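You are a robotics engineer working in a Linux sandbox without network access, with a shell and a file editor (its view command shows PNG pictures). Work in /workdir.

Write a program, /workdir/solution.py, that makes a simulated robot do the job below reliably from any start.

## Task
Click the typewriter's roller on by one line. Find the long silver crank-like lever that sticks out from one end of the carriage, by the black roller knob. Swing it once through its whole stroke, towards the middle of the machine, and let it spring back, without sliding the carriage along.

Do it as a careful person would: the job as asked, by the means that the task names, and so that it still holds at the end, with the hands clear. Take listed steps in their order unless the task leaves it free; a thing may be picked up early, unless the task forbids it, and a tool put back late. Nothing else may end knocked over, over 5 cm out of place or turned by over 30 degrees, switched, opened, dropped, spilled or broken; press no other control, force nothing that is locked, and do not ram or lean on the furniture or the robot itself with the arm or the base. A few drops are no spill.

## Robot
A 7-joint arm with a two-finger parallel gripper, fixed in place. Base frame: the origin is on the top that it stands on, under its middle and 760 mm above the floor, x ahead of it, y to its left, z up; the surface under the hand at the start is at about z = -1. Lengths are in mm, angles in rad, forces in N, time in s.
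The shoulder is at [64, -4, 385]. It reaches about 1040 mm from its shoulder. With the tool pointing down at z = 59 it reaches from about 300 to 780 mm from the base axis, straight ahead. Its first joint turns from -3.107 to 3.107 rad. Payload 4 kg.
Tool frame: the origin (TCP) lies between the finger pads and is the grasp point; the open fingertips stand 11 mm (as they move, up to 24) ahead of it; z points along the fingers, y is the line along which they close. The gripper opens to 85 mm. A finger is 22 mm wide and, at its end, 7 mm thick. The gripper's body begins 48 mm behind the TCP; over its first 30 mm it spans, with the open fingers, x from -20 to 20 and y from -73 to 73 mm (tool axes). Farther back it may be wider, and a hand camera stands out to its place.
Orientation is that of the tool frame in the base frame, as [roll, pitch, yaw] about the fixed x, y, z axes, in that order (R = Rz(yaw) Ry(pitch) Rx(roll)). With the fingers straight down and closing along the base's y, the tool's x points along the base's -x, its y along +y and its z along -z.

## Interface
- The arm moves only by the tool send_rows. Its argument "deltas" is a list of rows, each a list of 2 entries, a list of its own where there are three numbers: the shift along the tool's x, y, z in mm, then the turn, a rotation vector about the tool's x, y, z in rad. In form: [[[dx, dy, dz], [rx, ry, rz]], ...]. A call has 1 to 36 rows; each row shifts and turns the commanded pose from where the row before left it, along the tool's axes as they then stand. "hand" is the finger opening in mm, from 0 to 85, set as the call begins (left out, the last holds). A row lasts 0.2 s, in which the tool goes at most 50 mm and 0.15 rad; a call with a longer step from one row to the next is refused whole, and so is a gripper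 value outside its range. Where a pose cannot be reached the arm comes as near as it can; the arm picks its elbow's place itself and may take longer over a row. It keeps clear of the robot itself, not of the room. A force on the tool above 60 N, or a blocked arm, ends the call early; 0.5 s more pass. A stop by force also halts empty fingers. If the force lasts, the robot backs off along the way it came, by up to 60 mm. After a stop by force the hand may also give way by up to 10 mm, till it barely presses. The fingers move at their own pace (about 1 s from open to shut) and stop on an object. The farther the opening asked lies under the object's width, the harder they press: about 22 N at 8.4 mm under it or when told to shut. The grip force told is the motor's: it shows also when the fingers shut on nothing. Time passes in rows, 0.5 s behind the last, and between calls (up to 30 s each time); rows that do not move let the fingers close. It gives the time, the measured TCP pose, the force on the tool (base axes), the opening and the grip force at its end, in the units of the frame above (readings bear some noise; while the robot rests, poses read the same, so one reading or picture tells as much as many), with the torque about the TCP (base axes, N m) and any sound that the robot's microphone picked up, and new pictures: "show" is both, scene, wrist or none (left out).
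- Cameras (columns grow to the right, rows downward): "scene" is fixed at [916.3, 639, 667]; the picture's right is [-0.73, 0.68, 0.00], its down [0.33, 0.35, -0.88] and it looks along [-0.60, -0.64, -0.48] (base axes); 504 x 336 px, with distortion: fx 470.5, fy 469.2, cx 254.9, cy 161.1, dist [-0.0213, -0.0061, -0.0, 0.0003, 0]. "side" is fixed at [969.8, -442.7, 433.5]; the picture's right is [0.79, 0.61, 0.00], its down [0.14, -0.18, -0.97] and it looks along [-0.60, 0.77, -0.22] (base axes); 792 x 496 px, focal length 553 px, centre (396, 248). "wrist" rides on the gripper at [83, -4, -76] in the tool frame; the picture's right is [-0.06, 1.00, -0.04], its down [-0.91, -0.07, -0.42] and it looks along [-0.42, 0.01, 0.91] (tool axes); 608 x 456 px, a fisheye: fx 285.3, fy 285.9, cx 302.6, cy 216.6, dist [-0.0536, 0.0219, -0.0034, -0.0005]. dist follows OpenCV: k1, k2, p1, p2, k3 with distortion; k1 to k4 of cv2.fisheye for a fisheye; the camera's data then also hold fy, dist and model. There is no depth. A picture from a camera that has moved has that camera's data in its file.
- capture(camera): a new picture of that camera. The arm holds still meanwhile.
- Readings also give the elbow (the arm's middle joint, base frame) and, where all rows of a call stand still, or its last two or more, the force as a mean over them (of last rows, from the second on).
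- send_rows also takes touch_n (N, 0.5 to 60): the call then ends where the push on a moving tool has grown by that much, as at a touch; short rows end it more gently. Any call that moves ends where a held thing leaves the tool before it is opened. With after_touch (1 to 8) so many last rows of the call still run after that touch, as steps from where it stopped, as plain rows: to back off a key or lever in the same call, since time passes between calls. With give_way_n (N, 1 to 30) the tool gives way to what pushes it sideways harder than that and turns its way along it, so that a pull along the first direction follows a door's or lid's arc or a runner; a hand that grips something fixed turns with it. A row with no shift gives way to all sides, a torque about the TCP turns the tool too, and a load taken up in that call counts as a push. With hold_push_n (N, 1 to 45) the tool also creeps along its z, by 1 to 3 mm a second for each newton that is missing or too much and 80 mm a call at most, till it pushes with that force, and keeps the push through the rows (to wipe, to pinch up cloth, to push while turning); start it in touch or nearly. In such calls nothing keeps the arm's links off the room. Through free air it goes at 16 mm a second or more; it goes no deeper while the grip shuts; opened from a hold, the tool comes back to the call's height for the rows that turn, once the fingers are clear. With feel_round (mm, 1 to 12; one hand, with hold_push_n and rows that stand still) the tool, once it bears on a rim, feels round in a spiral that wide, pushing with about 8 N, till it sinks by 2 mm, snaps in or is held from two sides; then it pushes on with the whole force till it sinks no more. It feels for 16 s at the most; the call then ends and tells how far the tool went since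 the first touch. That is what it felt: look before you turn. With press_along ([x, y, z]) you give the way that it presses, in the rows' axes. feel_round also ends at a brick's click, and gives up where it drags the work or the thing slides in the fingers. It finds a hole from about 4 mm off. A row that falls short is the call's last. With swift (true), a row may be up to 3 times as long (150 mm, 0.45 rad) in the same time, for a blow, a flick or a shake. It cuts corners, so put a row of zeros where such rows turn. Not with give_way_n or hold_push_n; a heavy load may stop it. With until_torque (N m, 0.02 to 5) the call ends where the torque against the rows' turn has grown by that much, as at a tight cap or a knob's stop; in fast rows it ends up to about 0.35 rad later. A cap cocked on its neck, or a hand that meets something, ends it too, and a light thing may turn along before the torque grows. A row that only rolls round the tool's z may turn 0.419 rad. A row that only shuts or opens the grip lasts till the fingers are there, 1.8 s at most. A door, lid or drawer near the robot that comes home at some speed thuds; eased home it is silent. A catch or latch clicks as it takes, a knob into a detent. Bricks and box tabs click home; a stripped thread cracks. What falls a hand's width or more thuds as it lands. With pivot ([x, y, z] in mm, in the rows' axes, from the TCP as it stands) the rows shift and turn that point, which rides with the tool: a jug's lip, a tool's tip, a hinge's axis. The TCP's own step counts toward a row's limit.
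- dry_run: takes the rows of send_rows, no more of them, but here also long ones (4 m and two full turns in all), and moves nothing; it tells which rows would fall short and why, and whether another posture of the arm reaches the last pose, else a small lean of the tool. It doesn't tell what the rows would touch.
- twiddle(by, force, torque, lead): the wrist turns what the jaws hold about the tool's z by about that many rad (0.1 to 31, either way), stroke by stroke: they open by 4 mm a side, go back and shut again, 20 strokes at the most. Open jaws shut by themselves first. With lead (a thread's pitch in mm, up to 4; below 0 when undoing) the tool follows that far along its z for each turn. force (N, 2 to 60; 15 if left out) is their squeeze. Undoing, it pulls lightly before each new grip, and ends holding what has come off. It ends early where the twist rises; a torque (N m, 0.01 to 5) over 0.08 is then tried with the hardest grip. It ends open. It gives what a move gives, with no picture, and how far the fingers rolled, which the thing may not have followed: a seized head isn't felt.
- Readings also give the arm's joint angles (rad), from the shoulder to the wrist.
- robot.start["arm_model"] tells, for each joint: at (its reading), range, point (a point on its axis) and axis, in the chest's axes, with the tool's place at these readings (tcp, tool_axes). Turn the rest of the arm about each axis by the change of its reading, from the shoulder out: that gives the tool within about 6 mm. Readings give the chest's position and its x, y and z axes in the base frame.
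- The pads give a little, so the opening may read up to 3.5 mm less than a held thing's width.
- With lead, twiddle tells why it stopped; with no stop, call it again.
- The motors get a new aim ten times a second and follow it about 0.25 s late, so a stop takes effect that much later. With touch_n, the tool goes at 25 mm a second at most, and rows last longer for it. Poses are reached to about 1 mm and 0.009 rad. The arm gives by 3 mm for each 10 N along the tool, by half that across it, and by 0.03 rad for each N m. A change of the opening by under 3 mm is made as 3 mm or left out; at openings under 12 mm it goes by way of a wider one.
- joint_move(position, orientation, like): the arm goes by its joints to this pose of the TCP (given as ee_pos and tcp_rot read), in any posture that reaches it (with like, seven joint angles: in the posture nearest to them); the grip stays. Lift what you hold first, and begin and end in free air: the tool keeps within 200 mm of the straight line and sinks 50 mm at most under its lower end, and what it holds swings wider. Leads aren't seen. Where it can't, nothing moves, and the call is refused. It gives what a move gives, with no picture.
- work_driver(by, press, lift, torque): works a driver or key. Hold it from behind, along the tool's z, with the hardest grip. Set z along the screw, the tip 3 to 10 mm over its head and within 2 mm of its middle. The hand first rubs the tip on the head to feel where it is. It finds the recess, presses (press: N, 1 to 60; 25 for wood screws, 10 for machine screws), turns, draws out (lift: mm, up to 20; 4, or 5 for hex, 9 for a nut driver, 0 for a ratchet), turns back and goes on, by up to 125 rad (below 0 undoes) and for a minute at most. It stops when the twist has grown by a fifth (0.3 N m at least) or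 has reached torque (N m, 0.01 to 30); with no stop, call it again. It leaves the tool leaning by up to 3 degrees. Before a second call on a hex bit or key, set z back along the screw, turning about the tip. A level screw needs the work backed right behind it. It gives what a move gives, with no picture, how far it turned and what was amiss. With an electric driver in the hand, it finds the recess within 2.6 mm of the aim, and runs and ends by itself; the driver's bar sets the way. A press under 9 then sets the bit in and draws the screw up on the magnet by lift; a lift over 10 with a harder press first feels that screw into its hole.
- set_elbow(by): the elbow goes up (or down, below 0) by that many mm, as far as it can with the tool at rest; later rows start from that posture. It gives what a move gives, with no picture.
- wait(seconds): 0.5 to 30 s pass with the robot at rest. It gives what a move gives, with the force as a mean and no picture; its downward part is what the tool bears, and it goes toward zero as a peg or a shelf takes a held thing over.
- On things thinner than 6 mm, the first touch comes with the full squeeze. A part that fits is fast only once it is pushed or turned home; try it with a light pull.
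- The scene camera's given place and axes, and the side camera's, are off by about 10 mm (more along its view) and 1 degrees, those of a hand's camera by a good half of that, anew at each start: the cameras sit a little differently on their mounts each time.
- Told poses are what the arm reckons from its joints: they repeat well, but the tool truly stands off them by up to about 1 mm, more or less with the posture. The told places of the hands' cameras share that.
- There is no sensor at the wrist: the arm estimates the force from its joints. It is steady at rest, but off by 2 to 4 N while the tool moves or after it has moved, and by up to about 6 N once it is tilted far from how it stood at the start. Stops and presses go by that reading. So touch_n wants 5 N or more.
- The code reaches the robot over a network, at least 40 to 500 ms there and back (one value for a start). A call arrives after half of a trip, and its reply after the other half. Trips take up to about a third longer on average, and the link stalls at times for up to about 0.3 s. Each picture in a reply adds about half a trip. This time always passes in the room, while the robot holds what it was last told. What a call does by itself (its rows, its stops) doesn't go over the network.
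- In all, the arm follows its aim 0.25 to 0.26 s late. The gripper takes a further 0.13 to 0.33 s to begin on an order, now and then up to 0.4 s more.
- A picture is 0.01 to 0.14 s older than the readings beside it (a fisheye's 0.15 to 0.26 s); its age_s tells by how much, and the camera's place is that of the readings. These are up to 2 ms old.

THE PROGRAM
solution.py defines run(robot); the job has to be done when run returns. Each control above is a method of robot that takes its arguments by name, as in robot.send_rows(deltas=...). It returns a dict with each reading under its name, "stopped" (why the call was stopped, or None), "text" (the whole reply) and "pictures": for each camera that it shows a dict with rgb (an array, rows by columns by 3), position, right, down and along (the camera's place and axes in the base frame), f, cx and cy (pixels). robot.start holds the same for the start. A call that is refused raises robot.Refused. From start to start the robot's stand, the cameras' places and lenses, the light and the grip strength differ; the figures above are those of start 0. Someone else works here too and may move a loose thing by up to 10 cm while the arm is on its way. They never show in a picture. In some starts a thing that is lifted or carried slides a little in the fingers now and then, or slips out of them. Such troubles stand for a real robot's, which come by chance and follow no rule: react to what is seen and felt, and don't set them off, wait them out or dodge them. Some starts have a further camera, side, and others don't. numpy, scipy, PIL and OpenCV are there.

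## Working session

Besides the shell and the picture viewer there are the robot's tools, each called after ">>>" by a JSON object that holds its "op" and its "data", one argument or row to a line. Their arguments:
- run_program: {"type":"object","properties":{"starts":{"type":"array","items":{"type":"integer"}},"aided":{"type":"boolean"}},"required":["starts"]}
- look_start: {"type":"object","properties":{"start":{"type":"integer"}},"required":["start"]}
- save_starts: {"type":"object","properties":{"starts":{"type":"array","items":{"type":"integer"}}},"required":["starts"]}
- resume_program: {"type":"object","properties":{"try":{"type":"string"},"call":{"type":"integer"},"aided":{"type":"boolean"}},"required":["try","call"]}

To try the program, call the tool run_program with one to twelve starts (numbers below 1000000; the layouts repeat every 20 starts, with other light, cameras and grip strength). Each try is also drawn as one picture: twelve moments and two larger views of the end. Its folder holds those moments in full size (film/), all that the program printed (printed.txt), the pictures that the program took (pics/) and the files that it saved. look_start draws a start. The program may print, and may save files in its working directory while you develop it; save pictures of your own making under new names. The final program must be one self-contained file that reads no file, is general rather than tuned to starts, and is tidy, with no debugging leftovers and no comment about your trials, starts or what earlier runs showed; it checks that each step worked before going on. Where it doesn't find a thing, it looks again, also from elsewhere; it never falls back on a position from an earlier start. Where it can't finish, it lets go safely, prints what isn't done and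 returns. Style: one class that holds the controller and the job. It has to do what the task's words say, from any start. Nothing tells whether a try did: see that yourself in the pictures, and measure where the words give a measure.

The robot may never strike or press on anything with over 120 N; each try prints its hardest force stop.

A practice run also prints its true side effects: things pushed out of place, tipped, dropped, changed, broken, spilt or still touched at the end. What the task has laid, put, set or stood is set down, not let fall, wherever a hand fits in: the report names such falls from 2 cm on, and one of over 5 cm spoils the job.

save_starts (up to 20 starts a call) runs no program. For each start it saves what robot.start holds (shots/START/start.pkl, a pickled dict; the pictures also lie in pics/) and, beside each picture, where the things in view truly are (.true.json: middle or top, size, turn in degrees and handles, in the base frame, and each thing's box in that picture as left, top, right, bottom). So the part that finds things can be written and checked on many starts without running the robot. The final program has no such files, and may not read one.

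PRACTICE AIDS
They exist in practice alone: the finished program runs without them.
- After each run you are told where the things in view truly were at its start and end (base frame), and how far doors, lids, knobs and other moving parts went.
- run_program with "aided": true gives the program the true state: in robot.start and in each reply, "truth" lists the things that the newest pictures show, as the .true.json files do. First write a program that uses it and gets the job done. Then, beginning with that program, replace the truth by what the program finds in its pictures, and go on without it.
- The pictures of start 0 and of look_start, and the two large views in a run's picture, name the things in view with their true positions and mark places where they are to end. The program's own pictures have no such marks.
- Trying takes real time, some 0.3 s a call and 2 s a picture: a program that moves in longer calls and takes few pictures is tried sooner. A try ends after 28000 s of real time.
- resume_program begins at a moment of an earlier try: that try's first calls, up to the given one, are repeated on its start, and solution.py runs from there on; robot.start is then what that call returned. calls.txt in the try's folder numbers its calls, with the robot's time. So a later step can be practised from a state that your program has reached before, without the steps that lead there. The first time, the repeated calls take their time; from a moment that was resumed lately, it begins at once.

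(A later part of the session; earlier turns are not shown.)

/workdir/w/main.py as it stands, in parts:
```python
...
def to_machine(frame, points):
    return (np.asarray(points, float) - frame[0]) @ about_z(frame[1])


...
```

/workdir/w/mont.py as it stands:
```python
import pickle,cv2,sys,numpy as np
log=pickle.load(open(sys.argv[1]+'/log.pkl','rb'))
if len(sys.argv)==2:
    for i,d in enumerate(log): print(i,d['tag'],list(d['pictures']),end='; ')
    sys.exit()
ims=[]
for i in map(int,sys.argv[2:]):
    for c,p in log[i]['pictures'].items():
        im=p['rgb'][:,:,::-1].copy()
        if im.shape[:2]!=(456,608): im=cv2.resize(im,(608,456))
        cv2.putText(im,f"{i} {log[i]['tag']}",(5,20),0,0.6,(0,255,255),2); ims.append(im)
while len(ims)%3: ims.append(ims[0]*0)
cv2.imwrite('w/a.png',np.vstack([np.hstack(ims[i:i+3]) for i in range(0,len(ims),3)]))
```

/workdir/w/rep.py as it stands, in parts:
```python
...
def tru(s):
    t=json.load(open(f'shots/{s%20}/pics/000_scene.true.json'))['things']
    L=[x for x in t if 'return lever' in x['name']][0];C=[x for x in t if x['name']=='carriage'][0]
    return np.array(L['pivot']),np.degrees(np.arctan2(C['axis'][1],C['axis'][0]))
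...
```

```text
truly, at the start (base frame, mm): carriage return lever middle [610.0, 104.0, 135.0], turned to -0.0 degrees (shut 0.0, open 30.0); carriage middle [557.0, -69.0, 95.0], slid to -59.0 (shut -102.0, open 101.0)
truly, at the end (base frame, mm): carriage return lever middle [611.0, 104.0, 135.0], turned to -0.0 degrees (shut 0.0, open 30.0); carriage middle [558.0, -68.0, 95.0], slid to -59.0 (shut -102.0, open 101.0); line start margin stop middle [647.0, 25.0, 136.0], slid to 0.0 (shut 0.0, open 51.0); carriage release lever middle [642.0, 38.0, 123.0], turned to -0.0 degrees (shut 0.0, open 16.0); paper guide middle [621.0, 6.0, 121.0], slid to 12.0 (shut 0.0, open 30.0); thin ribbon spool middle [518.0, 3.0, 104.0], turned to 0.0 degrees (shut 0.0, open 360.0); touch control lever middle [484.0, 36.0, 87.0], slid to 9.0 (shut 0.0, open 40.0); paper bail middle [533.0, -55.0, 124.0], turned to -0.0 degrees (shut 0.0, open 70.0); platen knob middle [538.0, -53.0, 102.0], turned to 15.0 degrees (shut 0.0, open 360.0); thin spool ribbon middle [511.0, -45.0, 99.0], turned to -0.0 degrees (shut 0.0, open 10.0); ribbon cover lid middle [474.0, -79.0, 168.0], turned to 88.4 degrees (shut 0.0, open 89.0); backspace key middle [456.0, 67.0, 56.0], slid to -0.0 (shut 0.0, open 13.0); two key middle [443.0, 49.0, 55.0], slid to -0.0 (shut 0.0, open 13.0); letter q key middle [435.0, 67.0, 46.0], slid to -0.0 (shut 0.0, open 13.0); three key middle [432.0, 34.0, 55.0], slid to -0.0 (shut 0.0, open 13.0); shift lock key middle [433.0, 85.0, 39.0], slid to -0.0 (shut 0.0, open 13.0)
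truly, parts that move: carriage return lever turns from 0 (shut) to 30 (open) degrees: -0 at the start, -0 to 30 on the way, -0 at the end; carriage slides from -102 (shut) to 101 (open) mm: -59 at the start, -59 to -59 on the way, -59 at the end; ribbon cover lid turns from 0 (shut) to 89 (open) degrees: 88.2 at the start, 88.2 to 88.4 on the way, 88.4 at the end; paper bail turns from 0 (shut) to 70 (open) degrees: -0 at the start, -0 to -0 on the way, -0 at the end; thin ribbon spool turns from 0 (shut) to 360 (open) degrees: -0 at the start, -0 to -0 on the way, 0 at the end; thin spool ribbon turns from 0 (shut) to 10 (open) degrees: -0 at the start, -0 to -0 on the way, -0 at the end; platen knob turns from 0 (shut) to 360 (open) degrees: 0 at the start, 0 to 15 on the way, 15 at the end; ribbon carrier slides from 0 (shut) to 12 (open) mm: -0 at the start, -0 to -0 on the way, -0 at the end
Not done: the lever was swung, but the carriage slid by -2.0 mm.

start 10: the program ran to its end; ended at 55 s after 23 calls; force stops 0; side effects: none; picture: runs/011_start10/film.png
truly, at the start (base frame, mm): carriage return lever middle [619.0, 91.0, 141.0], turned to -0.0 degrees (shut 0.0, open 30.0); carriage middle [548.0, -75.0, 101.0], slid to -59.0 (shut -102.0, open 101.0); ribbon cover lid middle [464.0, -77.0, 174.0], turned to 88.2 degrees (shut 0.0, open 89.0); line end margin stop middle [476.0, -185.0, 142.0], slid to 0.0 (shut 0.0, open 51.0); paper release lever middle [463.0, -179.0, 130.0], turned to 0.0 degrees (shut 0.0, open 26.0); full ribbon spool middle [393.0, -137.0, 110.0], turned to 0.0 degrees (shut 0.0, open 360.0); full spool ribbon middle [439.0, -121.0, 105.0], turned to -0.0 degrees (shut 0.0, open 10.0); paper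 bail middle [525.0, -60.0, 130.0], turned to -0.0 degrees (shut 0.0, open 70.0); ribbon carrier middle [473.0, -86.0, 101.0], slid to -0.0 (shut 0.0, open 12.0); platen knob middle [530.0, -58.0, 109.0], turned to 0.0 degrees (shut 0.0, open 360.0); thin spool ribbon middle [504.0, -47.0, 105.0], turned to -0.0 degrees (shut 0.0, open 10.0); type basket middle [452.0, -67.0, 79.0], slid to 0.0 (shut 0.0, open 6.0); paperback middle [545.0, -341.0, 88.0], turned -131.0 degrees; thin ribbon spool middle [516.0, 0.0, 110.0], turned to -0.0 degrees (shut 0.0, open 360.0); tab key middle [320.0, -89.0, 62.0], slid to -0.0 (shut 0.0, open 13.0); hyphen key middle [335.0, -72.0, 62.0], slid to -0.0 (shut 0.0, open 13.0)
truly, at the end (base frame, mm): carriage return lever middle [619.0, 91.0, 141.0], turned to -0.0 degrees (shut 0.0, open 30.0); carriage middle [549.0, -75.0, 101.0], slid to -59.0 (shut -102.0, open 101.0); line start margin stop middle [647.0, 9.0, 143.0], slid to 0.0 (shut 0.0, open 51.0); carriage release lever middle [643.0, 23.0, 130.0], turned to -0.0 degrees (shut 0.0, open 16.0); paper guide middle [619.0, -8.0, 128.0], slid to 12.0 (shut 0.0, open 30.0); thin ribbon spool middle [516.0, 0.0, 110.0], turned to -0.0 degrees (shut 0.0, open 360.0); touch control lever middle [486.0, 37.0, 94.0], slid to 9.0 (shut 0.0, open 40.0); paper bail middle [525.0, -59.0, 130.0], turned to -0.0 degrees (shut 0.0, open 70.0); platen knob middle [530.0, -57.0, 109.0], turned to 15.5 degrees (shut 0.0, open 360.0); thin spool ribbon middle [504.0, -47.0, 105.0], turned to -0.0 degrees (shut 0.0, open 10.0); ribbon cover lid middle [464.0, -77.0, 174.0], turned to 88.4 degrees (shut 0.0, open 89.0); letter a type bar middle [490.0, -12.0, 85.0], turned to 0.2 degrees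 (shut 0.0, open 131.0); two type bar middle [487.0, -13.0, 83.0], turned to 0.2 degrees (shut 0.0, open 130.0); letter z type bar middle [485.0, -13.0, 81.0], turned to 0.2 degrees (shut 0.0, open 129.0); letter w type bar middle [482.0, -14.0, 79.0], turned to 0.2 degrees (shut 0.0, open 129.0); backspace key middle [461.0, 70.0, 62.0], slid to -0.0 (shut 0.0, open 13.0)
truly, parts that move: carriage return lever turns from 0 (shut) to 30 (open) degrees: -0 at the start, -0 to 11.1 on the way, -0 at the end; carriage slides from -102 (shut) to 101 (open) mm: -59 at the start, -59 to -59 on the way, -59 at the end; ribbon cover lid turns from 0 (shut) to 89 (open) degrees: 88.2 at the start, 88.2 to 88.4 on the way, 88.4 at the end; line end margin stop slides from 0 (shut) to 51 (open) mm: 0 at the start, 0 to 0 on the way, 0 at the end; paper release lever turns from 0 (shut) to 26 (open) degrees: 0 at the start, 0 to 0 on the way, 0 at the end; full ribbon spool turns from 0 (shut) to 360 (open) degrees: 0 at the start, 0 to 0 on the way, 0 at the end; full spool ribbon turns from 0 (shut) to 10 (open) degrees: -0 at the start, -0 to -0 on the way, -0 at the end; paper bail turns from 0 (shut) to 70 (open) degrees: -0 at the start, -0 to -0 on the way, -0 at the end
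Not done: the hand was obstructed 10 degrees into the stroke.

start 11: the program ran to its end; ended at 72 s after 36 calls; force stops 0; side effects: none; picture: runs/011_start11/film.png
truly, at the start (base frame, mm): carriage return lever middle [634.0, 15.0, 139.0], turned to -0.0 degrees (shut 0.0, open 30.0); carriage middle [548.0, -144.0, 99.0], slid to -59.0 (shut -102.0, open 101.0); ribbon cover lid middle [463.0, -138.0, 172.0], turned to 88.2 degrees (shut 0.0, open 89.0); line end margin stop middle [466.0, -246.0, 140.0], slid to 0.0 (shut 0.0, open 51.0); full ribbon spool middle [388.0, -191.0, 108.0], turned to 0.0 degrees (shut 0.0, open 360.0); paper release lever middle [453.0, -239.0, 128.0], turned to 0.0 degrees (shut 0.0, open 26.0); full spool ribbon middle [435.0, -179.0, 103.0], turned to -0.0 degrees (shut 0.0, open 10.0); paper bail middle [526.0, -126.0, 128.0], turned to -0.0 degrees (shut 0.0, open 70.0); thin spool ribbon middle [506.0, -112.0, 103.0], turned to -0.0 degrees (shut 0.0, open 10.0); platen knob middle [531.0, -125.0, 106.0], turned to 0.0 degrees (shut 0.0, open 360.0); thin ribbon spool middle [523.0, -66.0, 108.0], turned to -0.0 degrees (shut 0.0, open 360.0); type basket middle [453.0, -126.0, 77.0], slid to 0.0 (shut 0.0, open 6.0); tab key middle [319.0, -137.0, 60.0], slid to -0.0 (shut 0.0, open 13.0); hyphen key middle [336.0, -120.0, 59.0], slid to -0.0 (shut 0.0, open 13.0); zero key middle [349.0, -108.0, 59.0], slid to -0.0 (shut 0.0, open 13.0); nine key middle [363.0, -95.0, 59.0], slid to -0.0 (shut 0.0, open 13.0)
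truly, at the end (base frame, mm): carriage return lever middle [635.0, 16.0, 139.0], turned to -0.0 degrees (shut 0.0, open 30.0); carriage middle [550.0, -143.0, 99.0], slid to -59.0 (shut -102.0, open 101.0); line start margin stop middle [655.0, -69.0, 140.0], slid to 0.0 (shut 0.0, open 51.0); carriage release lever middle [653.0, -54.0, 128.0], turned to -0.0 degrees (shut 0.0, open 16.0); paper guide middle [626.0, -82.0, 125.0], slid to 12.0 (shut 0.0, open 30.0); thin ribbon spool middle [524.0, -65.0, 108.0], turned to 0.0 degrees (shut 0.0, open 360.0); touch control lever middle [497.0, -26.0, 91.0], slid to 9.0 (shut 0.0, open 40.0); paper bail middle [528.0, -126.0, 128.0], turned to -0.0 degrees (shut 0.0, open 70.0); platen knob middle [533.0, -124.0, 106.0], turned to 15.0 degrees (shut 0.0, open 360.0); ribbon cover lid middle [465.0, -138.0, 172.0], turned to 88.4 degrees (shut 0.0, open 89.0); thin spool ribbon middle [508.0, -111.0, 103.0], turned to -0.0 degrees (shut 0.0, open 10.0); backspace key middle [475.0, 9.0, 60.0], slid to -0.0 (shut 0.0, open 13.0); two key middle [459.0, -6.0, 59.0], slid to -0.0 (shut 0.0, open 13.0); letter q key middle [455.0, 13.0, 50.0], slid to -0.0 (shut 0.0, open 13.0); three key middle [446.0, -19.0, 59.0], slid to -0.0 (shut 0.0, open 13.0); shift lock key middle [457.0, 31.0, 43.0], slid to -0.0 (shut 0.0, open 13.0)
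truly, parts that move: carriage return lever turns from 0 (shut) to 30 (open) degrees: -0 at the start, -0 to 30 on the way, -0 at the end; carriage slides from -102 (shut) to 101 (open) mm: -59 at the start, -59 to -59 on the way, -59 at the end; ribbon cover lid turns from 0 (shut) to 89 (open) degrees: 88.2 at the start, 88.2 to 88.4 on the way, 88.4 at the end; line end margin stop slides from 0 (shut) to 51 (open) mm: 0 at the start, 0 to 0 on the way, 0 at the end; full ribbon spool turns from 0 (shut) to 360 (open) degrees: 0 at the start, 0 to 0 on the way, 0 at the end; paper release lever turns from 0 (shut) to 26 (open) degrees: 0 at the start, 0 to 0 on the way, 0 at the end; full spool ribbon turns from 0 (shut) to 10 (open) degrees: -0 at the start, -0 to -0 on the way, -0 at the end; paper bail turns from 0 (shut) to 70 (open) degrees: -0 at the start, -0 to -0 on the way, -0 at the end
Done: the lever met its stop and is back at rest; the carriage moved 0.1 mm.

start 12: the program ran to its end; ended at 52 s after 21 calls; force stops 0; side effects: none; picture: runs/011_start12/film.png
truly, at the start (base frame, mm): carriage return lever middle [494.0, 453.0, 137.0], turned to -0.0 degrees (shut 0.0, open 30.0); carriage middle [535.0, 277.0, 97.0], slid to -59.0 (shut -102.0, open 101.0); ribbon cover lid middle [468.0, 225.0, 170.0], turned to 88.2 degrees (shut 0.0, open 89.0); paper bail middle [507.0, 276.0, 126.0], turned to -0.0 degrees (shut 0.0, open 70.0); thin ribbon spool middle [464.0, 319.0, 106.0], turned to -0.0 degrees (shut 0.0, open 360.0); line start margin stop middle [565.0, 403.0, 138.0], slid to 0.0 (shut 0.0, open 51.0); paper guide middle [552.0, 373.0, 123.0], slid to 12.0 (shut 0.0, open 30.0); carriage release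 lever middle [554.0, 412.0, 126.0], turned to -0.0 degrees (shut 0.0, open 16.0); thin spool ribbon middle [483.0, 274.0, 101.0], turned to -0.0 degrees (shut 0.0, open 10.0); platen knob middle [510.0, 280.0, 104.0], turned to 0.0 degrees (shut 0.0, open 360.0); letter q type bar middle [453.0, 295.0, 83.0], turned to 0.1 degrees (shut 0.0, open 131.0); letter a type bar middle [451.0, 293.0, 81.0], turned to 0.1 degrees (shut 0.0, open 131.0); two type bar middle [449.0, 291.0, 79.0], turned to 0.1 degrees (shut 0.0, open 130.0); letter z type bar middle [447.0, 289.0, 77.0], turned to 0.1 degrees (shut 0.0, open 129.0); ribbon carrier middle [480.0, 224.0, 97.0], slid to -0.0 (shut 0.0, open 12.0); letter w type bar middle [445.0, 287.0, 75.0], turned to 0.1 degrees (shut 0.0, open 129.0)
truly, at the end (base frame, mm): carriage return lever middle [494.0, 454.0, 137.0], turned to -0.0 degrees (shut 0.0, open 30.0); carriage middle [535.0, 278.0, 97.0], slid to -59.0 (shut -102.0, open 101.0); line start margin stop middle [566.0, 403.0, 138.0], slid to 0.0 (shut 0.0, open 51.0); carriage release lever middle [554.0, 413.0, 126.0], turned to -0.0 degrees (shut 0.0, open 16.0); paper guide middle [553.0, 373.0, 123.0], slid to 12.0 (shut 0.0, open 30.0); thin ribbon spool middle [465.0, 319.0, 106.0], turned to -0.0 degrees (shut 0.0, open 360.0); paper bail middle [507.0, 277.0, 126.0], turned to -0.0 degrees (shut 0.0, open 70.0); platen knob middle [510.0, 281.0, 104.0], turned to 4.5 degrees (shut 0.0, open 360.0); thin spool ribbon middle [483.0, 274.0, 101.0], turned to -0.0 degrees (shut 0.0, open 10.0); letter q type bar middle [453.0, 296.0, 83.0], turned to 0.2 degrees (shut 0.0, open 131.0); ribbon cover lid middle [468.0, 226.0, 170.0], turned to 88.3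 degrees (shut 0.0, open 89.0); letter a type bar middle [451.0, 294.0, 81.0], turned to 0.2 degrees (shut 0.0, open 131.0); two type bar middle [449.0, 292.0, 79.0], turned to 0.2 degrees (shut 0.0, open 130.0); letter z type bar middle [447.0, 290.0, 77.0], turned to 0.2 degrees (shut 0.0, open 129.0); letter w type bar middle [445.0, 288.0, 75.0], turned to 0.2 degrees (shut 0.0, open 129.0); backspace key middle [379.0, 343.0, 58.0], slid to -0.0 (shut 0.0, open 13.0)
truly, parts that move: carriage return lever turns from 0 (shut) to 30 (open) degrees: -0 at the start, -0 to 1.5 on the way, -0 at the end; carriage slides from -102 (shut) to 101 (open) mm: -59 at the start, -59 to -59 on the way, -59 at the end; ribbon cover lid turns from 0 (shut) to 89 (open) degrees: 88.2 at the start, 88.2 to 88.3 on the way, 88.3 at the end; paper bail turns from 0 (shut) to 70 (open) degrees: -0 at the start, -0 to -0 on the way, -0 at the end; thin ribbon spool turns from 0 (shut) to 360 (open) degrees: -0 at the start, -0 to -0 on the way, -0 at the end; line start margin stop slides from 0 (shut) to 51 (open) mm: 0 at the start, 0 to 0 on the way, 0 at the end; paper guide slides from 0 (shut) to 30 (open) mm: 12 at the start, 12 to 12 on the way, 12 at the end; carriage release lever turns from 0 (shut) to 16 (open) degrees: -0 at the start, -0 to -0 on the way, -0 at the end
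Not done: the hand was obstructed -0 degrees into the stroke.

start 14: the program ran to its end; ended at 78 s after 37 calls; force stops 0; side effects: none; picture: runs/011_start14/film.png
truly, at the start (base frame, mm): carriage return lever middle [422.0, 463.0, 136.0], turned to -0.0 degrees (shut 0.0, open 30.0); carriage middle [496.0, 298.0, 96.0], slid to -59.0 (shut -102.0, open 101.0); ribbon cover lid middle [440.0, 234.0, 169.0], turned to 88.2 degrees (shut 0.0, open 89.0); thin ribbon spool middle [419.0, 325.0, 106.0], turned to -0.0 degrees (shut 0.0, open 360.0); paper bail middle [469.0, 291.0, 125.0], turned to -0.0 degrees (shut 0.0, open 70.0); thin spool ribbon middle [445.0, 285.0, 100.0], turned to -0.0 degrees (shut 0.0, open 10.0); letter q type bar middle [412.0, 300.0, 82.0], turned to 0.1 degrees (shut 0.0, open 131.0); letter a type bar middle [410.0, 298.0, 80.0], turned to 0.1 degrees (shut 0.0, open 131.0); four key middle [335.0, 274.0, 57.0], slid to -0.0 (shut 0.0, open 13.0); three key middle [334.0, 292.0, 57.0], slid to -0.0 (shut 0.0, open 13.0); two type bar middle [409.0, 295.0, 78.0], turned to 0.1 degrees (shut 0.0, open 130.0); five key middle [337.0, 255.0, 57.0], slid to -0.0 (shut 0.0, open 13.0); two key middle [332.0, 311.0, 57.0], slid to -0.0 (shut 0.0, open 13.0); letter z type bar middle [407.0, 293.0, 76.0], turned to 0.1 degrees (shut 0.0, open 129.0); letter w type bar middle [406.0, 290.0, 74.0], turned to 0.1 degrees (shut 0.0, open 129.0); six key middle [339.0, 237.0, 57.0], slid to -0.0 (shut 0.0, open 13.0)
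truly, at the end (base frame, mm): carriage return lever middle [422.0, 464.0, 136.0], turned to -0.0 degrees (shut 0.0, open 30.0); carriage middle [496.0, 299.0, 96.0], slid to -59.0 (shut -102.0, open 101.0); line start margin stop middle [502.0, 428.0, 138.0], slid to 0.0 (shut 0.0, open 51.0); carriage release lever middle [489.0, 435.0, 125.0], turned to -0.0 degrees (shut 0.0, open 16.0); paper guide middle [495.0, 396.0, 123.0], slid to 12.0 (shut 0.0, open 30.0); thin ribbon spool middle [419.0, 326.0, 106.0], turned to -0.0 degrees (shut 0.0, open 360.0); touch control lever middle [372.0, 329.0, 89.0], slid to 9.0 (shut 0.0, open 40.0); paper bail middle [469.0, 292.0, 125.0], turned to -0.0 degrees (shut 0.0, open 70.0); platen knob middle [471.0, 297.0, 104.0], turned to 15.0 degrees (shut 0.0, open 360.0); letter q type bar middle [412.0, 301.0, 82.0], turned to 0.2 degrees (shut 0.0, open 131.0); thin spool ribbon middle [445.0, 286.0, 100.0], turned to -0.0 degrees (shut 0.0, open 10.0); ribbon cover lid middle [440.0, 235.0, 169.0], turned to 88.4 degrees (shut 0.0, open 89.0); letter a type bar middle [410.0, 299.0, 80.0], turned to 0.2 degrees (shut 0.0, open 131.0); two type bar middle [409.0, 296.0, 78.0], turned to 0.2 degrees (shut 0.0, open 130.0); letter z type bar middle [407.0, 294.0, 76.0], turned to 0.2 degrees (shut 0.0, open 129.0); backspace key middle [331.0, 333.0, 57.0], slid to -0.0 (shut 0.0, open 13.0)
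truly, parts that move: carriage return lever turns from 0 (shut) to 30 (open) degrees: -0 at the start, -0 to 30 on the way, -0 at the end; carriage slides from -102 (shut) to 101 (open) mm: -59 at the start, -59 to -59 on the way, -59 at the end; ribbon cover lid turns from 0 (shut) to 89 (open) degrees: 88.2 at the start, 88.2 to 88.4 on the way, 88.4 at the end; thin ribbon spool turns from 0 (shut) to 360 (open) degrees: -0 at the start, -0 to -0 on the way, -0 at the end; paper bail turns from 0 (shut) to 70 (open) degrees: -0 at the start, -0 to -0 on the way, -0 at the end; thin spool ribbon turns from 0 (shut) to 10 (open) degrees: -0 at the start, -0 to -0 on the way, -0 at the end; letter q type bar turns from 0 (shut) to 131 (open) degrees: 0.1 at the start, 0.1 to 0.2 on the way, 0.2 at the end; letter a type bar turns from 0 (shut) to 131 (open) degrees: 0.1 at the start, 0.1 to 0.2 on the way, 0.2 at the end
Done: the lever met its stop and is back at rest; the carriage moved 0.4 mm.

start 15: the program ran to its end; ended at 68 s after 36 calls; force stops 0; side effects: none; picture: runs/011_start15/film.png
truly, at the start (base frame, mm): carriage return lever middle [614.0, 86.0, 138.0], turned to -0.0 degrees (shut 0.0, open 30.0); carriage middle [547.0, -82.0, 98.0], slid to -59.0 (shut -102.0, open 101.0); ribbon cover lid middle [463.0, -87.0, 171.0], turned to 88.2 degrees (shut 0.0, open 89.0); line end margin stop middle [478.0, -194.0, 139.0], slid to 0.0 (shut 0.0, open 51.0); paper release lever middle [465.0, -188.0, 127.0], turned to 0.0 degrees (shut 0.0, open 26.0); full ribbon spool middle [394.0, -148.0, 108.0], turned to 0.0 degrees (shut 0.0, open 360.0); full spool ribbon middle [440.0, -130.0, 102.0], turned to -0.0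 degrees (shut 0.0, open 10.0); paper bail middle [524.0, -67.0, 127.0], turned to -0.0 degrees (shut 0.0, open 70.0); half type bar middle [404.0, -121.0, 82.0], turned to 0.1 degrees (shut 0.0, open 131.0); ribbon carrier middle [472.0, -95.0, 98.0], slid to -0.0 (shut 0.0, open 12.0); slash type bar middle [404.0, -118.0, 80.0], turned to 0.1 degrees (shut 0.0, open 131.0); hyphen type bar middle [405.0, -115.0, 78.0], turned to 0.1 degrees (shut 0.0, open 130.0); semicolon type bar middle [405.0, -112.0, 77.0], turned to 0.1 degrees (shut 0.0, open 129.0); letter p type bar middle [405.0, -109.0, 75.0], turned to 0.1 degrees (shut 0.0, open 129.0); period type bar middle [406.0, -106.0, 73.0], turned to 0.1 degrees (shut 0.0, open 128.0); zero type bar middle [407.0, -103.0, 72.0], turned to 0.1 degrees (shut 0.0, open 127.0)
truly, at the end (base frame, mm): carriage return lever middle [613.0, 88.0, 138.0], turned to -0.0 degrees (shut 0.0, open 30.0); carriage middle [548.0, -80.0, 98.0], slid to -59.0 (shut -102.0, open 101.0); line spacing lever middle [620.0, 31.0, 126.0], turned to 0.0 degrees (shut 0.0, open 28.0); line start margin stop middle [644.0, 6.0, 140.0], slid to 0.0 (shut 0.0, open 51.0); carriage release lever middle [640.0, 21.0, 127.0], turned to -0.0 degrees (shut 0.0, open 16.0); paper guide middle [616.0, -11.0, 125.0], slid to 12.0 (shut 0.0, open 30.0); thin ribbon spool middle [513.0, -6.0, 108.0], turned to -0.0 degrees (shut 0.0, open 360.0); touch control lever middle [482.0, 29.0, 91.0], slid to 9.0 (shut 0.0, open 40.0); paper bail middle [524.0, -65.0, 127.0], turned to -0.0 degrees (shut 0.0, open 70.0); platen knob middle [529.0, -63.0, 106.0], turned to 15.0 degrees (shut 0.0, open 360.0); thin spool ribbon middle [503.0, -54.0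, 102.0], turned to -0.0 degrees (shut 0.0, open 10.0); ribbon cover lid middle [464.0, -85.0, 171.0], turned to 88.4 degrees (shut 0.0, open 89.0); backspace key middle [456.0, 61.0, 59.0], slid to -0.0 (shut 0.0, open 13.0); two key middle [442.0, 45.0, 59.0], slid to -0.0 (shut 0.0, open 13.0); letter q key middle [435.0, 63.0, 50.0], slid to -0.0 (shut 0.0, open 13.0); three key middle [430.0, 31.0, 59.0], slid to -0.0 (shut 0.0, open 13.0)
truly, parts that move: carriage return lever turns from 0 (shut) to 30 (open) degrees: -0 at the start, -0 to 30 on the way, -0 at the end; carriage slides from -102 (shut) to 101 (open) mm: -59 at the start, -59 to -58.3 on the way, -59 at the end; ribbon cover lid turns from 0 (shut) to 89 (open) degrees: 88.2 at the start, 88.2 to 88.4 on the way, 88.4 at the end; line end margin stop slides from 0 (shut) to 51 (open) mm: 0 at the start, 0 to 0 on the way, 0 at the end; paper release lever turns from 0 (shut) to 26 (open) degrees: 0 at the start, 0 to 0 on the way, 0 at the end; full ribbon spool turns from 0 (shut) to 360 (open) degrees: 0 at the start, 0 to 0 on the way, 0 at the end; full spool ribbon turns from 0 (shut) to 10 (open) degrees: -0 at the start, -0 to -0 on the way, -0 at the end; paper bail turns from 0 (shut) to 70 (open) degrees: -0 at the start, -0 to -0 on the way, -0 at the end
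Done: the lever met its stop and is back at rest; the carriage moved 0.1 mm.
```

```bash
cd /workdir && python3 w/rep.py runs/011_start10 runs/011_start12 | cut -c1-260
```

```text
runs/011_start10
0 start 0.0 [335.8  -3.7 334.3] sw 118.8 tu -170.4 F [0. 0. 0.] 0.0 85.2 | -0.0 [0. 0. 0.] -59.0   
1 travel/find_ 7.4 [ 155.8 -114.7  277.6] sw 83.0 tu -32.5 F [1. 0. 1.] -0.01 85.2 | -0.0 [0. 0. 0.] -59.0   
2 find_machine 9.6 [ 155.9 -114.8  277.7] sw 83.0 tu -32.5 F [1. 1. 0.] -0.02 48.4 | -0.0 [0. 0. 0.] -59.0   
3 find_machine 11.6 [  36.2 -115.2  277.4] sw 46.8 tu -32.5 F [ 1. -1. -0.] 0.04 48.4 | -0.0 [0. 0. 0.] -59.0   
4 find_machine 14.8 [  8.  -75.4 205.3] sw 35.4 tu 21.0 F [ 2. -1.  0.] -0.11 48.4 | -0.0 [0. 0. 0.] -59.0   
5 find_machine 18.7 [ 128.  -105.3  195.1] sw 79.9 tu -57.0 F [-0. -1.  1.] -0.09 48.4 | -0.0 [0. 0. 0.] -59.0   
6 find_machine 21.6 [  88.1 -105.5  175.4] sw 69.2 tu -30.3 F [ 2. -2. -0.] -0.07 48.4 | -0.0 [0. 0. 0.] -59.0   
7 find_lever 24.1 [ 147.9 -105.1  164.9] sw 84.0 tu -33.4 F [ 0. -0. -0.] -0.04 48.4 | -0.0 [0. 0. 0.] -59.0   
8 find_lever 26.1 [ 53.3 -85.1 135.3] sw 61.5 tu -22.1 F [1. 0. 0.] -0.06 48.4 | -0.0 [0. 0. 0.] -59.0   
9 find_lever 28.0 [-37.5 -75.1 135.2] sw 2.9 tu -16.5 F [ 1. -1.  0.] -0.14 48.4 | -0.0 [0. 0. 0.] -59.0   
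10 straddle/rea 31.2 [-32.3 -58.5 100.1] sw 0.5 tu -14.3 F [0. 0. 0.] -0.07 48.4 | -0.0 [0. 0. 0.] -59.0 (array([-0.1,  0.6, -0.6]), 0.8)  
11 straddle/rea 32.8 [-32.5 -58.4  54.9] sw 0.3 tu -14.3 F [1. 1. 0.] 0.05 48.4 | -0.0 [0. 0. 0.] -59.0 (array([-0.1,  0.6, -0.6]), 0.8)  
12 straddle/rea 35.2 [-32.8 -58.7  14.3] sw 0.2 tu -14.3 F [ 1. -0.  2.] 0.05 48.4 | -0.0 [0. 0. 0.] -59.0 (array([-0.1,  0.6, -0.6]), 0.8)  
13 straddle/rea 36.7 [-32.6 -58.3  15.1] sw 0.1 tu -14.3 F [ 1. -1.  2.] 0.05 48.4 | -0.0 [0. 0. 0.] -59.0 (array([-0.1,  0.6, -0.6]), 0.8)  
14 swing 38.3 [-32.9 -58.4  15. ] sw -0.0 tu -6.1 F [ 2. -2.  2.] -0.04 48.4 | -0.0 [0. 0. 0.] -59.0   
15 swing 39.6 [-33.8 -58.4  15.2] sw -0.7 tu -4.4 F [ 2. -1. -0.] 0.04 48.4 | -0.0 [0. 0. 0.] -59.0   
16 swing 40.8 [-33.2 -58.8  14.8] sw -0.1 tu -2.5 F [ 6. -4.  2.] -0.09 48.8 | -0.0 [0. 0. 0.] -59.0   
17 swing 42.6 [-30.6 -58.2  14.9] sw 1.7 tu -1.9 F [ 4. -3. -0.] -0.62 46.0 | 2.0 [0. 0. 0.] -59.0   
18 swing 44.4 [-29.4 -60.3  14.5] sw 3.4 tu 2.2 F [ 4. -3.  1.] -0.6 49.9 | 3.5 [0. 0. 0.] -59.0   
19 swing 46.2 [-23.2 -60.1  15.8] sw 8.3 tu 4.3 F [ 8. -1.  5.] -0.88 44.9 | 8.9 [0. 0. 0.] -59.0   
20 swing 47.9 [-23.2 -62.9  14.9] sw 9.2 tu 8.4 F [2. 0. 2.] -0.61 50.4 | 9.5 [0. 0. 0.] -59.0   
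21 swing 48.6 [-21.1 -62.4  15.3] sw 10.7 tu 8.1 F [3. 1. 1.] -0.54 47.2 | 11.1 [-1. -1.  0.] -59.0  stopped in row 1: the held thing left the tool; the commanded pose is now the measured one 
22 let_back 52.3 [-32.3 -58.1  15.2] sw 0.3 tu -14.1 F [ 2.  1. -1.] -0.08 48.0 | -0.0 [-1. -1.  0.] -59.0   
23 withdraw 54.9 [-32.1 -58.3 140.6] sw 0.6 tu -14.0 F [ 0.  1. -0.] -0.18 48.0 | -0.0 [-1. -1.  0.] -59.0   
runs/011_start12
0 start 0.0 [  88.4 -110.   290.4] sw 68.2 tu 153.0 F [0. 0. 0.] 0.0 85.3 | -0.0 [0. 0. 0.] -59.0   
1 travel/find_ 12.3 [ 157.1 -106.2  283.3] sw 85.3 tu -32.9 F [ 0. -4. -0.] -0.05 85.3 | -0.0 [0. 0. 0.] -59.0   
2 find_machine 14.1 [ 157.1 -106.1  283.2] sw 85.4 tu -32.9 F [ 0. -4. -0.] -0.07 48.3 | -0.0 [0. 0. 0.] -59.0   
3 find_machine 15.8 [  36.8 -105.   282.8] sw 48.7 tu -32.9 F [-2. -3.  1.] -0.08 48.3 | -0.0 [0. 0. 0.] -59.0   
4 find_machine 18.6 [  9.  -74.1 219.5] sw 36.3 tu 21.5 F [-1. -3.  0.] -0.13 48.3 | -0.0 [0. 0. 0.] -59.0   
5 find_machine 22.1 [ 129.1 -103.   210. ] sw 80.8 tu -56.9 F [-1. -3. -1.] 0.04 48.3 | -0.0 [0. 0. 0.] -59.0   
6 find_machine 24.8 [  89.4 -103.6  189.9] sw 70.2 tu -29.7 F [-0. -2. -1.] -0.23 48.3 | -0.0 [0. 0. 0.] -59.0   
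7 find_lever 26.8 [ 149.5 -103.   180. ] sw 84.8 tu -33.1 F [-0. -3.  1.] -0.01 48.3 | -0.0 [0. 0. 0.] -59.0   
8 find_lever 28.5 [ 54.1 -83.8 149.2] sw 62.2 tu -21.8 F [ 0. -3. -0.] -0.08 48.3 | -0.0 [0. 0. 0.] -59.0   
9 find_lever 30.2 [-36.  -74.1 149.8] sw 3.5 tu -16.0 F [ 0. -4.  0.] -0.34 48.3 | -0.0 [0. 0. 0.] -59.0   
10 straddle/rea 33.1 [-32.4 -59.3 100.1] sw 0.8 tu -14.5 F [-1. -3.  2.] -0.17 48.3 | -0.0 [0. 0. 0.] -59.0 (array([ 0.2, -0.6, -0.5]), 0.4)  
11 straddle/rea 34.4 [-32.9 -59.1  54.7] sw 0.3 tu -14.5 F [-1. -1.  0.] 0.01 48.3 | -0.0 [0. 0. 0.] -59.0 (array([ 0.2, -0.6, -0.5]), 0.4)  
12 straddle/rea 36.6 [-32.3 -59.4  15. ] sw 0.8 tu -14.5 F [-1. -3.  1.] 0.09 48.3 | -0.0 [0. 0. 0.] -59.0 (array([ 0.2, -0.6, -0.5]), 0.4)  
13 straddle/rea 37.8 [-32.5 -59.3  15.4] sw 0.7 tu -14.5 F [-1. -3.  1.] 0.1 48.3 | -0.0 [0. 0. 0.] -59.0 (array([ 0.2, -0.6, -0.5]), 0.4)  
14 swing 39.1 [-32.5 -59.4  15.3] sw 0.7 tu -6.7 F [-2. -3.  0.] -0.02 48.3 | -0.0 [0. 0. 0.] -59.0   
15 swing 40.1 [-34.  -59.2  15.8] sw -0.5 tu -4.9 F [-0. -3.  1.] 0.0 48.3 | -0.0 [0. 0. 0.] -59.0   
16 swing 41.1 [-34.1 -60.   15.6] sw -0.2 tu -2.8 F [ 3. -5.  2.] -0.3 48.3 | -0.0 [0. 0. 0.] -59.0   
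17 swing 42.6 [-34.9 -60.   14.5] sw -0.8 tu -1.7 F [ 3. -5. -0.] -0.17 52.0 | -0.0 [0. 0. 0.] -59.0   
18 swing 44.4 [-33.7 -59.4  14.1] sw -0.1 tu 0.5 F [ 7. -6.  3.] -0.69 52.0 | 0.7 [0. 0. 0.] -59.0   
19 swing 45.7 [-33.  -60.3  15.2] sw 0.7 tu 4.0 F [ 1. -3.  2.] -0.34 57.5 | 1.5 [-1. -0.  0.] -59.0  stopped in row 2: the held thing left the tool; the commanded pose is now the measured one 
20 let_back 49.1 [-33.4 -60.9  16. ] sw 0.7 tu -10.8 F [ 1. -3. -0.] -0.12 49.3 | -0.0 [-1. -0.  0.] -59.0  stopped in row 15: the held thing left the tool; the commanded pose is now the measured one 
21 withdraw 51.5 [-33.6 -61.4 140.8] sw 0.7 tu -10.6 F [ 0. -3. -1.] -0.16 49.3 | -0.0 [-1. -0.  0.] -59.0   
```

View /workdir/runs/011_start12/film.png

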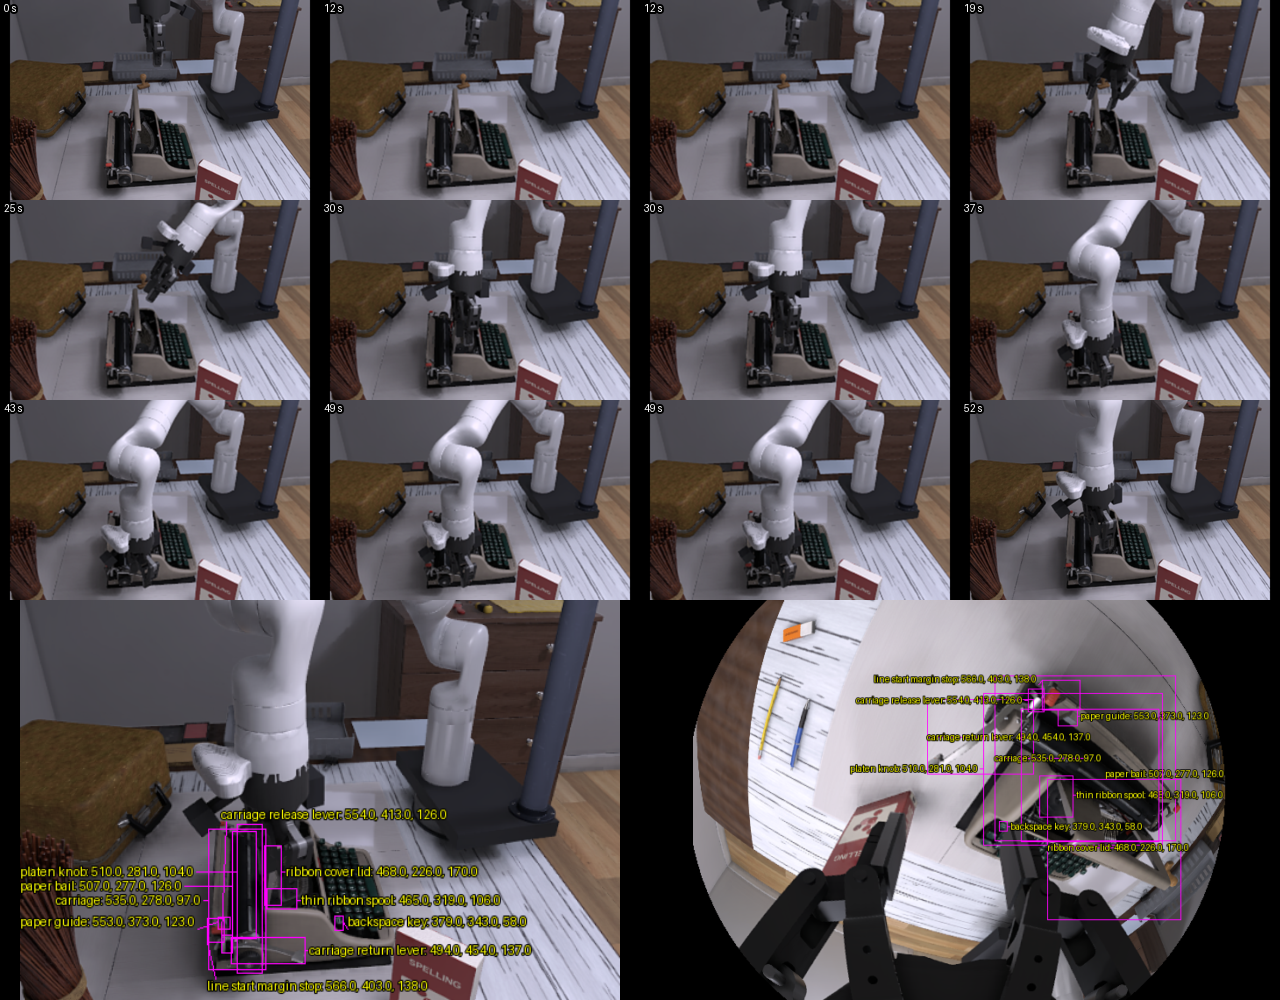

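```bash
cd /workdir && python3 - <<'E'
import pickle
for r,idx in (('011_start10',range(15,23)),('011_start12',range(15,21)),('011_start11',range(15,20))):
    log=pickle.load(open(f'runs/{r}/log.pkl','rb'));print('=====',r)
    for i in idx:
        d=log[i]; t={x['name']:x for x in d.get('truth',[])}
        print(i,d['t'],d['gripper_width'],d['gripper_force'],d['moment'],t.get('platen knob',{}).get('now'),[l for l in d['text'].split('\n') if not l.split(':')[0] in('t','ee_pos','tcp_rot','wrist_force','moment','gripper_width','gripper_force','joint angles','elbow','chest position','chest axes')])
import glob
for r in sorted(glob.glob('runs/01[01]*')):
    log=pickle.load(open(f'{r}/log.pkl','rb'))
    print(r,[(d['gripper_width'],d['gripper_force'],round(d['moment'][2],1)) for d in log if d['tag'].startswith('swing')][2::2])
E
cat runs/011_start10/calls.txt | cut -c1-200 | sed -n 14,25p; ls runs/011_start10
```

```text
===== 011_start10
15 39.6 48.4 0.1 [0.1, -0.19, 0.04] 0.0 ["joints allow a turn about the tool's z of: [3.316, -4.189]"]
16 40.8 48.8 1.3 [0.02, -0.24, -0.09] 0.0 ["joints allow a turn about the tool's z of: [3.316, -4.189]"]
17 42.6 46.0 1.2 [0.06, -0.01, -0.62] 0.2 ["joints allow a turn about the tool's z of: [3.316, -4.189]"]
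18 44.4 49.9 8.7 [-0.14, -0.1, -0.6] 3.5 ["joints allow a turn about the tool's z of: [3.491, -4.014]"]
19 46.2 44.9 14.3 [-0.07, 0.34, -0.88] 6.5 ["joints allow a turn about the tool's z of: [3.491, -4.014]"]
20 47.9 50.4 8.5 [-0.07, 0.25, -0.61] 8.9 ["joints allow a turn about the tool's z of: [3.491, -4.014]"]
21 48.6 47.2 8.1 [0.06, 0.29, -0.54] 8.9 ["joints allow a turn about the tool's z of: [3.491, -4.014]", 'stopped in row 1: the held thing left the tool; the commanded pose is now the measured one']
22 52.3 48.0 0.0 [0.36, -0.03, -0.08] 15.5 ["joints allow a turn about the tool's z of: [3.142, -4.363]"]
===== 011_start12
15 40.1 48.3 0.0 [-0.25, -0.51, 0.0] 0.0 ["joints allow a turn about the tool's z of: [2.967, -4.014]"]
16 41.1 48.3 0.6 [-0.17, -0.47, -0.3] 0.0 ["joints allow a turn about the tool's z of: [3.142, -4.014]"]
17 42.6 52.0 1.2 [-0.19, -0.55, -0.17] 0.0 ["joints allow a turn about the tool's z of: [3.142, -4.014]"]
18 44.4 52.0 10.4 [-0.09, -0.49, -0.69] 2.1 ["joints allow a turn about the tool's z of: [3.142, -3.84]"]
19 45.7 57.5 3.8 [-0.27, -0.56, -0.34] 4.5 ["joints allow a turn about the tool's z of: [3.142, -3.84]", 'stopped in row 2: the held thing left the tool; the commanded pose is now the measured one']
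20 49.1 49.3 0.1 [0.02, -0.43, -0.12] 4.5 ["joints allow a turn about the tool's z of: [2.967, -4.189]", 'stopped in row 15: the held thing left the tool; the commanded pose is now the measured one']
===== 011_start11
15 40.0 48.3 0.1 [-0.09, -0.01, -0.09] 0.0 ["joints allow a turn about the tool's z of: [3.316, -4.189]"]
16 41.1 48.3 0.7 [0.09, 0.18, -0.2] 0.0 ["joints allow a turn about the tool's z of: [3.316, -4.189]"]
17 42.3 48.3 0.4 [-0.11, -0.03, -0.86] -0.0 ["joints allow a turn about the tool's z of: [3.316, -4.014]"]
18 43.5 48.3 0.4 [0.01, 0.0, -0.69] 1.2 ["joints allow a turn about the tool's z of: [3.491, -4.014]"]
19 44.6 48.6 0.8 [-0.07, -0.18, -0.63] 4.1 ["joints allow a turn about the tool's z of: [3.491, -4.014]"]
runs/010_start0 [(48.4, 0.6, -0.1), (48.8, 0.7, -1.0), (49.1, 1.1, -1.0), (49.1, 1.4, -1.2), (49.1, 1.0, -1.5), (49.1, 1.2, -1.5), (49.1, 1.1, -1.4), (49.1, 0.9, -1.9)]
runs/010_start16 [(48.4, 0.9, -0.1), (48.4, 0.2, -0.7), (48.4, 0.7, -0.8), (48.9, 1.0, -0.9), (48.9, 0.5, -0.8), (48.9, 0.9, -1.1), (48.9, 0.0, -1.1)]
runs/010_start3 [(48.4, 1.2, -0.1), (48.8, 3.8, -0.3), (48.8, 3.9, -0.3), (48.8, 4.7, -0.4), (48.8, 4.5, -0.2), (48.8, 3.8, -0.3), (48.8, 4.3, -0.2), (49.5, 7.0, -1.0)]
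runs/010_start9 [(48.7, 1.2, 0.0), (50.4, 4.0, -0.4), (50.9, 5.0, -0.3), (50.9, 5.2, -0.5), (51.1, 5.6, -0.5), (51.6, 6.3, -0.7)]
runs/011_start1 [(48.4, 1.1, -0.1), (49.2, 2.9, -0.6), (49.2, 3.4, -0.6), (49.6, 3.3, -0.8), (49.6, 16.9, -0.8), (49.2, 19.1, -1.1), (49.2, 19.3, -1.1), (49.2, 18.7, -2.1)]
runs/011_start10 [(48.8, 1.3, -0.1), (49.9, 8.7, -0.6), (50.4, 8.5, -0.6)]
runs/011_start11 [(48.3, 0.7, -0.2), (48.3, 0.4, -0.7), (48.6, 0.2, -0.7), (48.6, 0.9, -0.8), (48.6, 1.6, -0.9), (48.6, 1.2, -1.1), (48.6, 1.8, -1.0), (48.6, 1.5, -1.3)]
runs/011_start12 [(48.3, 0.6, -0.3), (52.0, 10.4, -0.7)]
runs/011_start14 [(48.4, 1.2, -0.1), (49.3, 3.9, -0.6), (49.3, 4.3, -0.4), (49.3, 4.6, -0.4), (49.3, 4.4, -0.5), (49.3, 4.7, -0.4), (49.3, 4.4, -0.5), (49.3, 4.7, -0.7), (49.6, 21.4, -1.4)]
runs/011_start15 [(48.8, 2.2, -0.2), (44.0, 18.6, -0.9), (47.4, 10.3, -0.7), (47.4, 10.1, -0.8), (47.4, 9.7, -0.8), (47.4, 10.2, -1.0), (47.4, 10.4, -0.9), (52.5, 13.8, -1.0)]
runs/011_start2 [(48.4, 1.3, -0.1), (47.2, 7.6, -0.5), (47.2, 7.6, -0.5), (46.8, 6.8, -0.5), (46.8, 7.0, -0.5), (47.2, 6.9, -0.7), (47.2, 7.4, -0.9)]
runs/011_start4 [(48.5, 1.6, -0.1), (49.2, 4.2, -0.3), (49.2, 4.3, -0.3), (49.2, 4.0, -0.4), (49.2, 2.9, -0.4), (49.2, 3.2, -0.4), (49.2, 3.7, -0.3)]
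runs/011_start5 [(48.3, 0.9, -0.3), (48.8, 3.8, -0.5), (49.2, 3.8, -0.4), (49.2, 4.5, -0.4), (49.2, 4.5, -0.6), (49.2, 5.6, -0.6), (49.2, 5.7, -0.8), (49.2, 20.1, -1.5)]
runs/011_start6 [(48.5, 1.1, -0.1), (49.2, 5.5, -0.5), (49.2, 5.1, -0.1), (49.2, 4.9, -0.3), (49.2, 5.6, -0.5), (49.2, 5.3, -0.4), (49.2, 5.1, -0.4), (49.2, 6.0, -0.5)]
runs/011_start7 [(48.5, 1.7, -0.1), (49.1, 3.3, -0.3), (49.1, 4.0, -0.5), (49.1, 4.1, -0.3), (49.1, 4.7, -0.4), (49.1, 5.0, -0.5), (49.1, 5.0, -0.5), (49.6, 17.6, -1.0)]
runs/011_start8 [(48.8, 0.6, -0.1), (49.1, 1.8, -0.5), (49.1, 1.4, -0.5), (49.6, 2.2, -0.5), (49.6, 2.5, -0.7), (49.6, 2.2, -0.6), (49.6, 3.2, -0.8), (50.0, 3.5, -1.0)]
14 38.3 s send_rows
15 39.6 s send_rows
16 40.8 s send_rows
17 42.6 s send_rows
18 44.4 s send_rows
19 46.2 s send_rows
20 47.9 s send_rows
21 48.6 s send_rows
22 52.3 s send_rows
23 54.9 s send_rows
calls.txt
film
film.png
log.pkl
pics
printed.txt
solution.py
```

```bash
cd /workdir && python3 - <<'E'
import json,sys
sys.path.insert(0,'w')
from rep import *
import glob
F=tru(0)
seen={}
for r in sorted(glob.glob('runs/0*')):
    try: log=pickle.load(open(r+'/log.pkl','rb'))
    except Exception as e: continue
    s=int(re.search(r'start(\d+)',r)[1]);F=tru(s)
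    for d in log:
        if not isinstance(d,dict): continue
        for x in d.get('truth',[]):
            if x['name'] not in seen and 'key' not in x['name'] and 'type bar' not in x['name']:
                seen[x['name']]=1
                m=x.get('middle') or x.get('top')
                print(x['name'],to_machine(F,m).round(),{k:(v if k!='handles' else [(to_machine(F,h if isinstance(h,list) else h.get('middle',h.get('at',[0,0,0]))).round().tolist(),h) for h in v]) for k,v in x.items() if k in('size','handles')})
E
ls w runs/003_start0 runs/004_start0; python3 w/mont.py runs/011_start12 9 10 13
```

```text
carriage return lever [nan nan nan] {'handles': [([-48.0, -80.0, 7.0], [658.0, 104.0, 145.0])]}
carriage [nan nan nan] {'handles': [([4.0, -18.0, -14.0], [667.0, 23.0, 124.0])]}
ribbon cover lid [nan nan nan] {'handles': [([200.0, -56.0, 64.0], [505.0, -93.0, 202.0])]}
paper bail [nan nan nan] {'handles': [([40.0, -20.0, -6.0], [641.0, -2.0, 132.0])]}
thin ribbon spool [nan nan nan] {'handles': [([107.0, -65.0, -28.0], [562.0, -19.0, 110.0])]}
thin spool ribbon [nan nan nan] {}
platen knob [nan nan nan] {'handles': [([-15.0, -17.0, -28.0], [681.0, 36.0, 110.0]), ([296.0, -16.0, -28.0], [468.0, -190.0, 110.0])]}
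line start margin stop [nan nan nan] {'handles': [([13.0, 25.0, 10.0], [692.0, -13.0, 148.0])]}
paper guide [nan nan nan] {'handles': [([41.0, 18.0, -4.0], [668.0, -28.0, 134.0])]}
carriage release lever [nan nan nan] {'handles': [([6.0, 11.0, 3.0], [687.0, 2.0, 141.0])]}
ribbon carrier [nan nan nan] {}
line end margin stop [nan nan nan] {'handles': [([273.0, 26.0, 10.0], [514.0, -202.0, 148.0])]}
full spool ribbon [nan nan nan] {}
paper release lever [nan nan nan] {'handles': [([275.0, 11.0, 3.0], [502.0, -194.0, 141.0])]}
type basket [nan nan nan] {}
full ribbon spool [nan nan nan] {'handles': [([292.0, -66.0, -28.0], [435.0, -153.0, 110.0])]}
line spacing lever [nan nan nan] {'handles': [([10.0, -8.0, -5.0], [670.0, 12.0, 133.0])]}
touch control lever [nan nan nan] {'handles': [([101.0, -115.0, -40.0], [530.0, 20.0, 98.0])]}
ribbon reverse lever [nan nan nan] {'handles': [([106.0, -144.0, -46.0], [506.0, 36.0, 92.0])]}
reed bundle [nan nan nan] {'size': [116.0, 116.0, 314.0]}
paperback [nan nan nan] {'size': [22.0, 128.0, 198.0]}
tumbler [nan nan nan] {'size': [80.0, 78.0, 92.0]}
runs/003_start0:
calls.txt
film
film.png
log.pkl
pics
printed.txt
solution.py

runs/004_start0:
calls.txt
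film
film.png
log.pkl
pics
printed.txt
solution.py

w:
a.png
all_scene.png
all_side.png
all_wrist.png
base.py
devwrap.py
e0.npy
exp1.py
exp2.py
exp3.py
exp4.py
geo.py
main.py
mont.py
o1
o2
rep.py
t1.py
t2.py
t3.py
t4.py
tr.py
```

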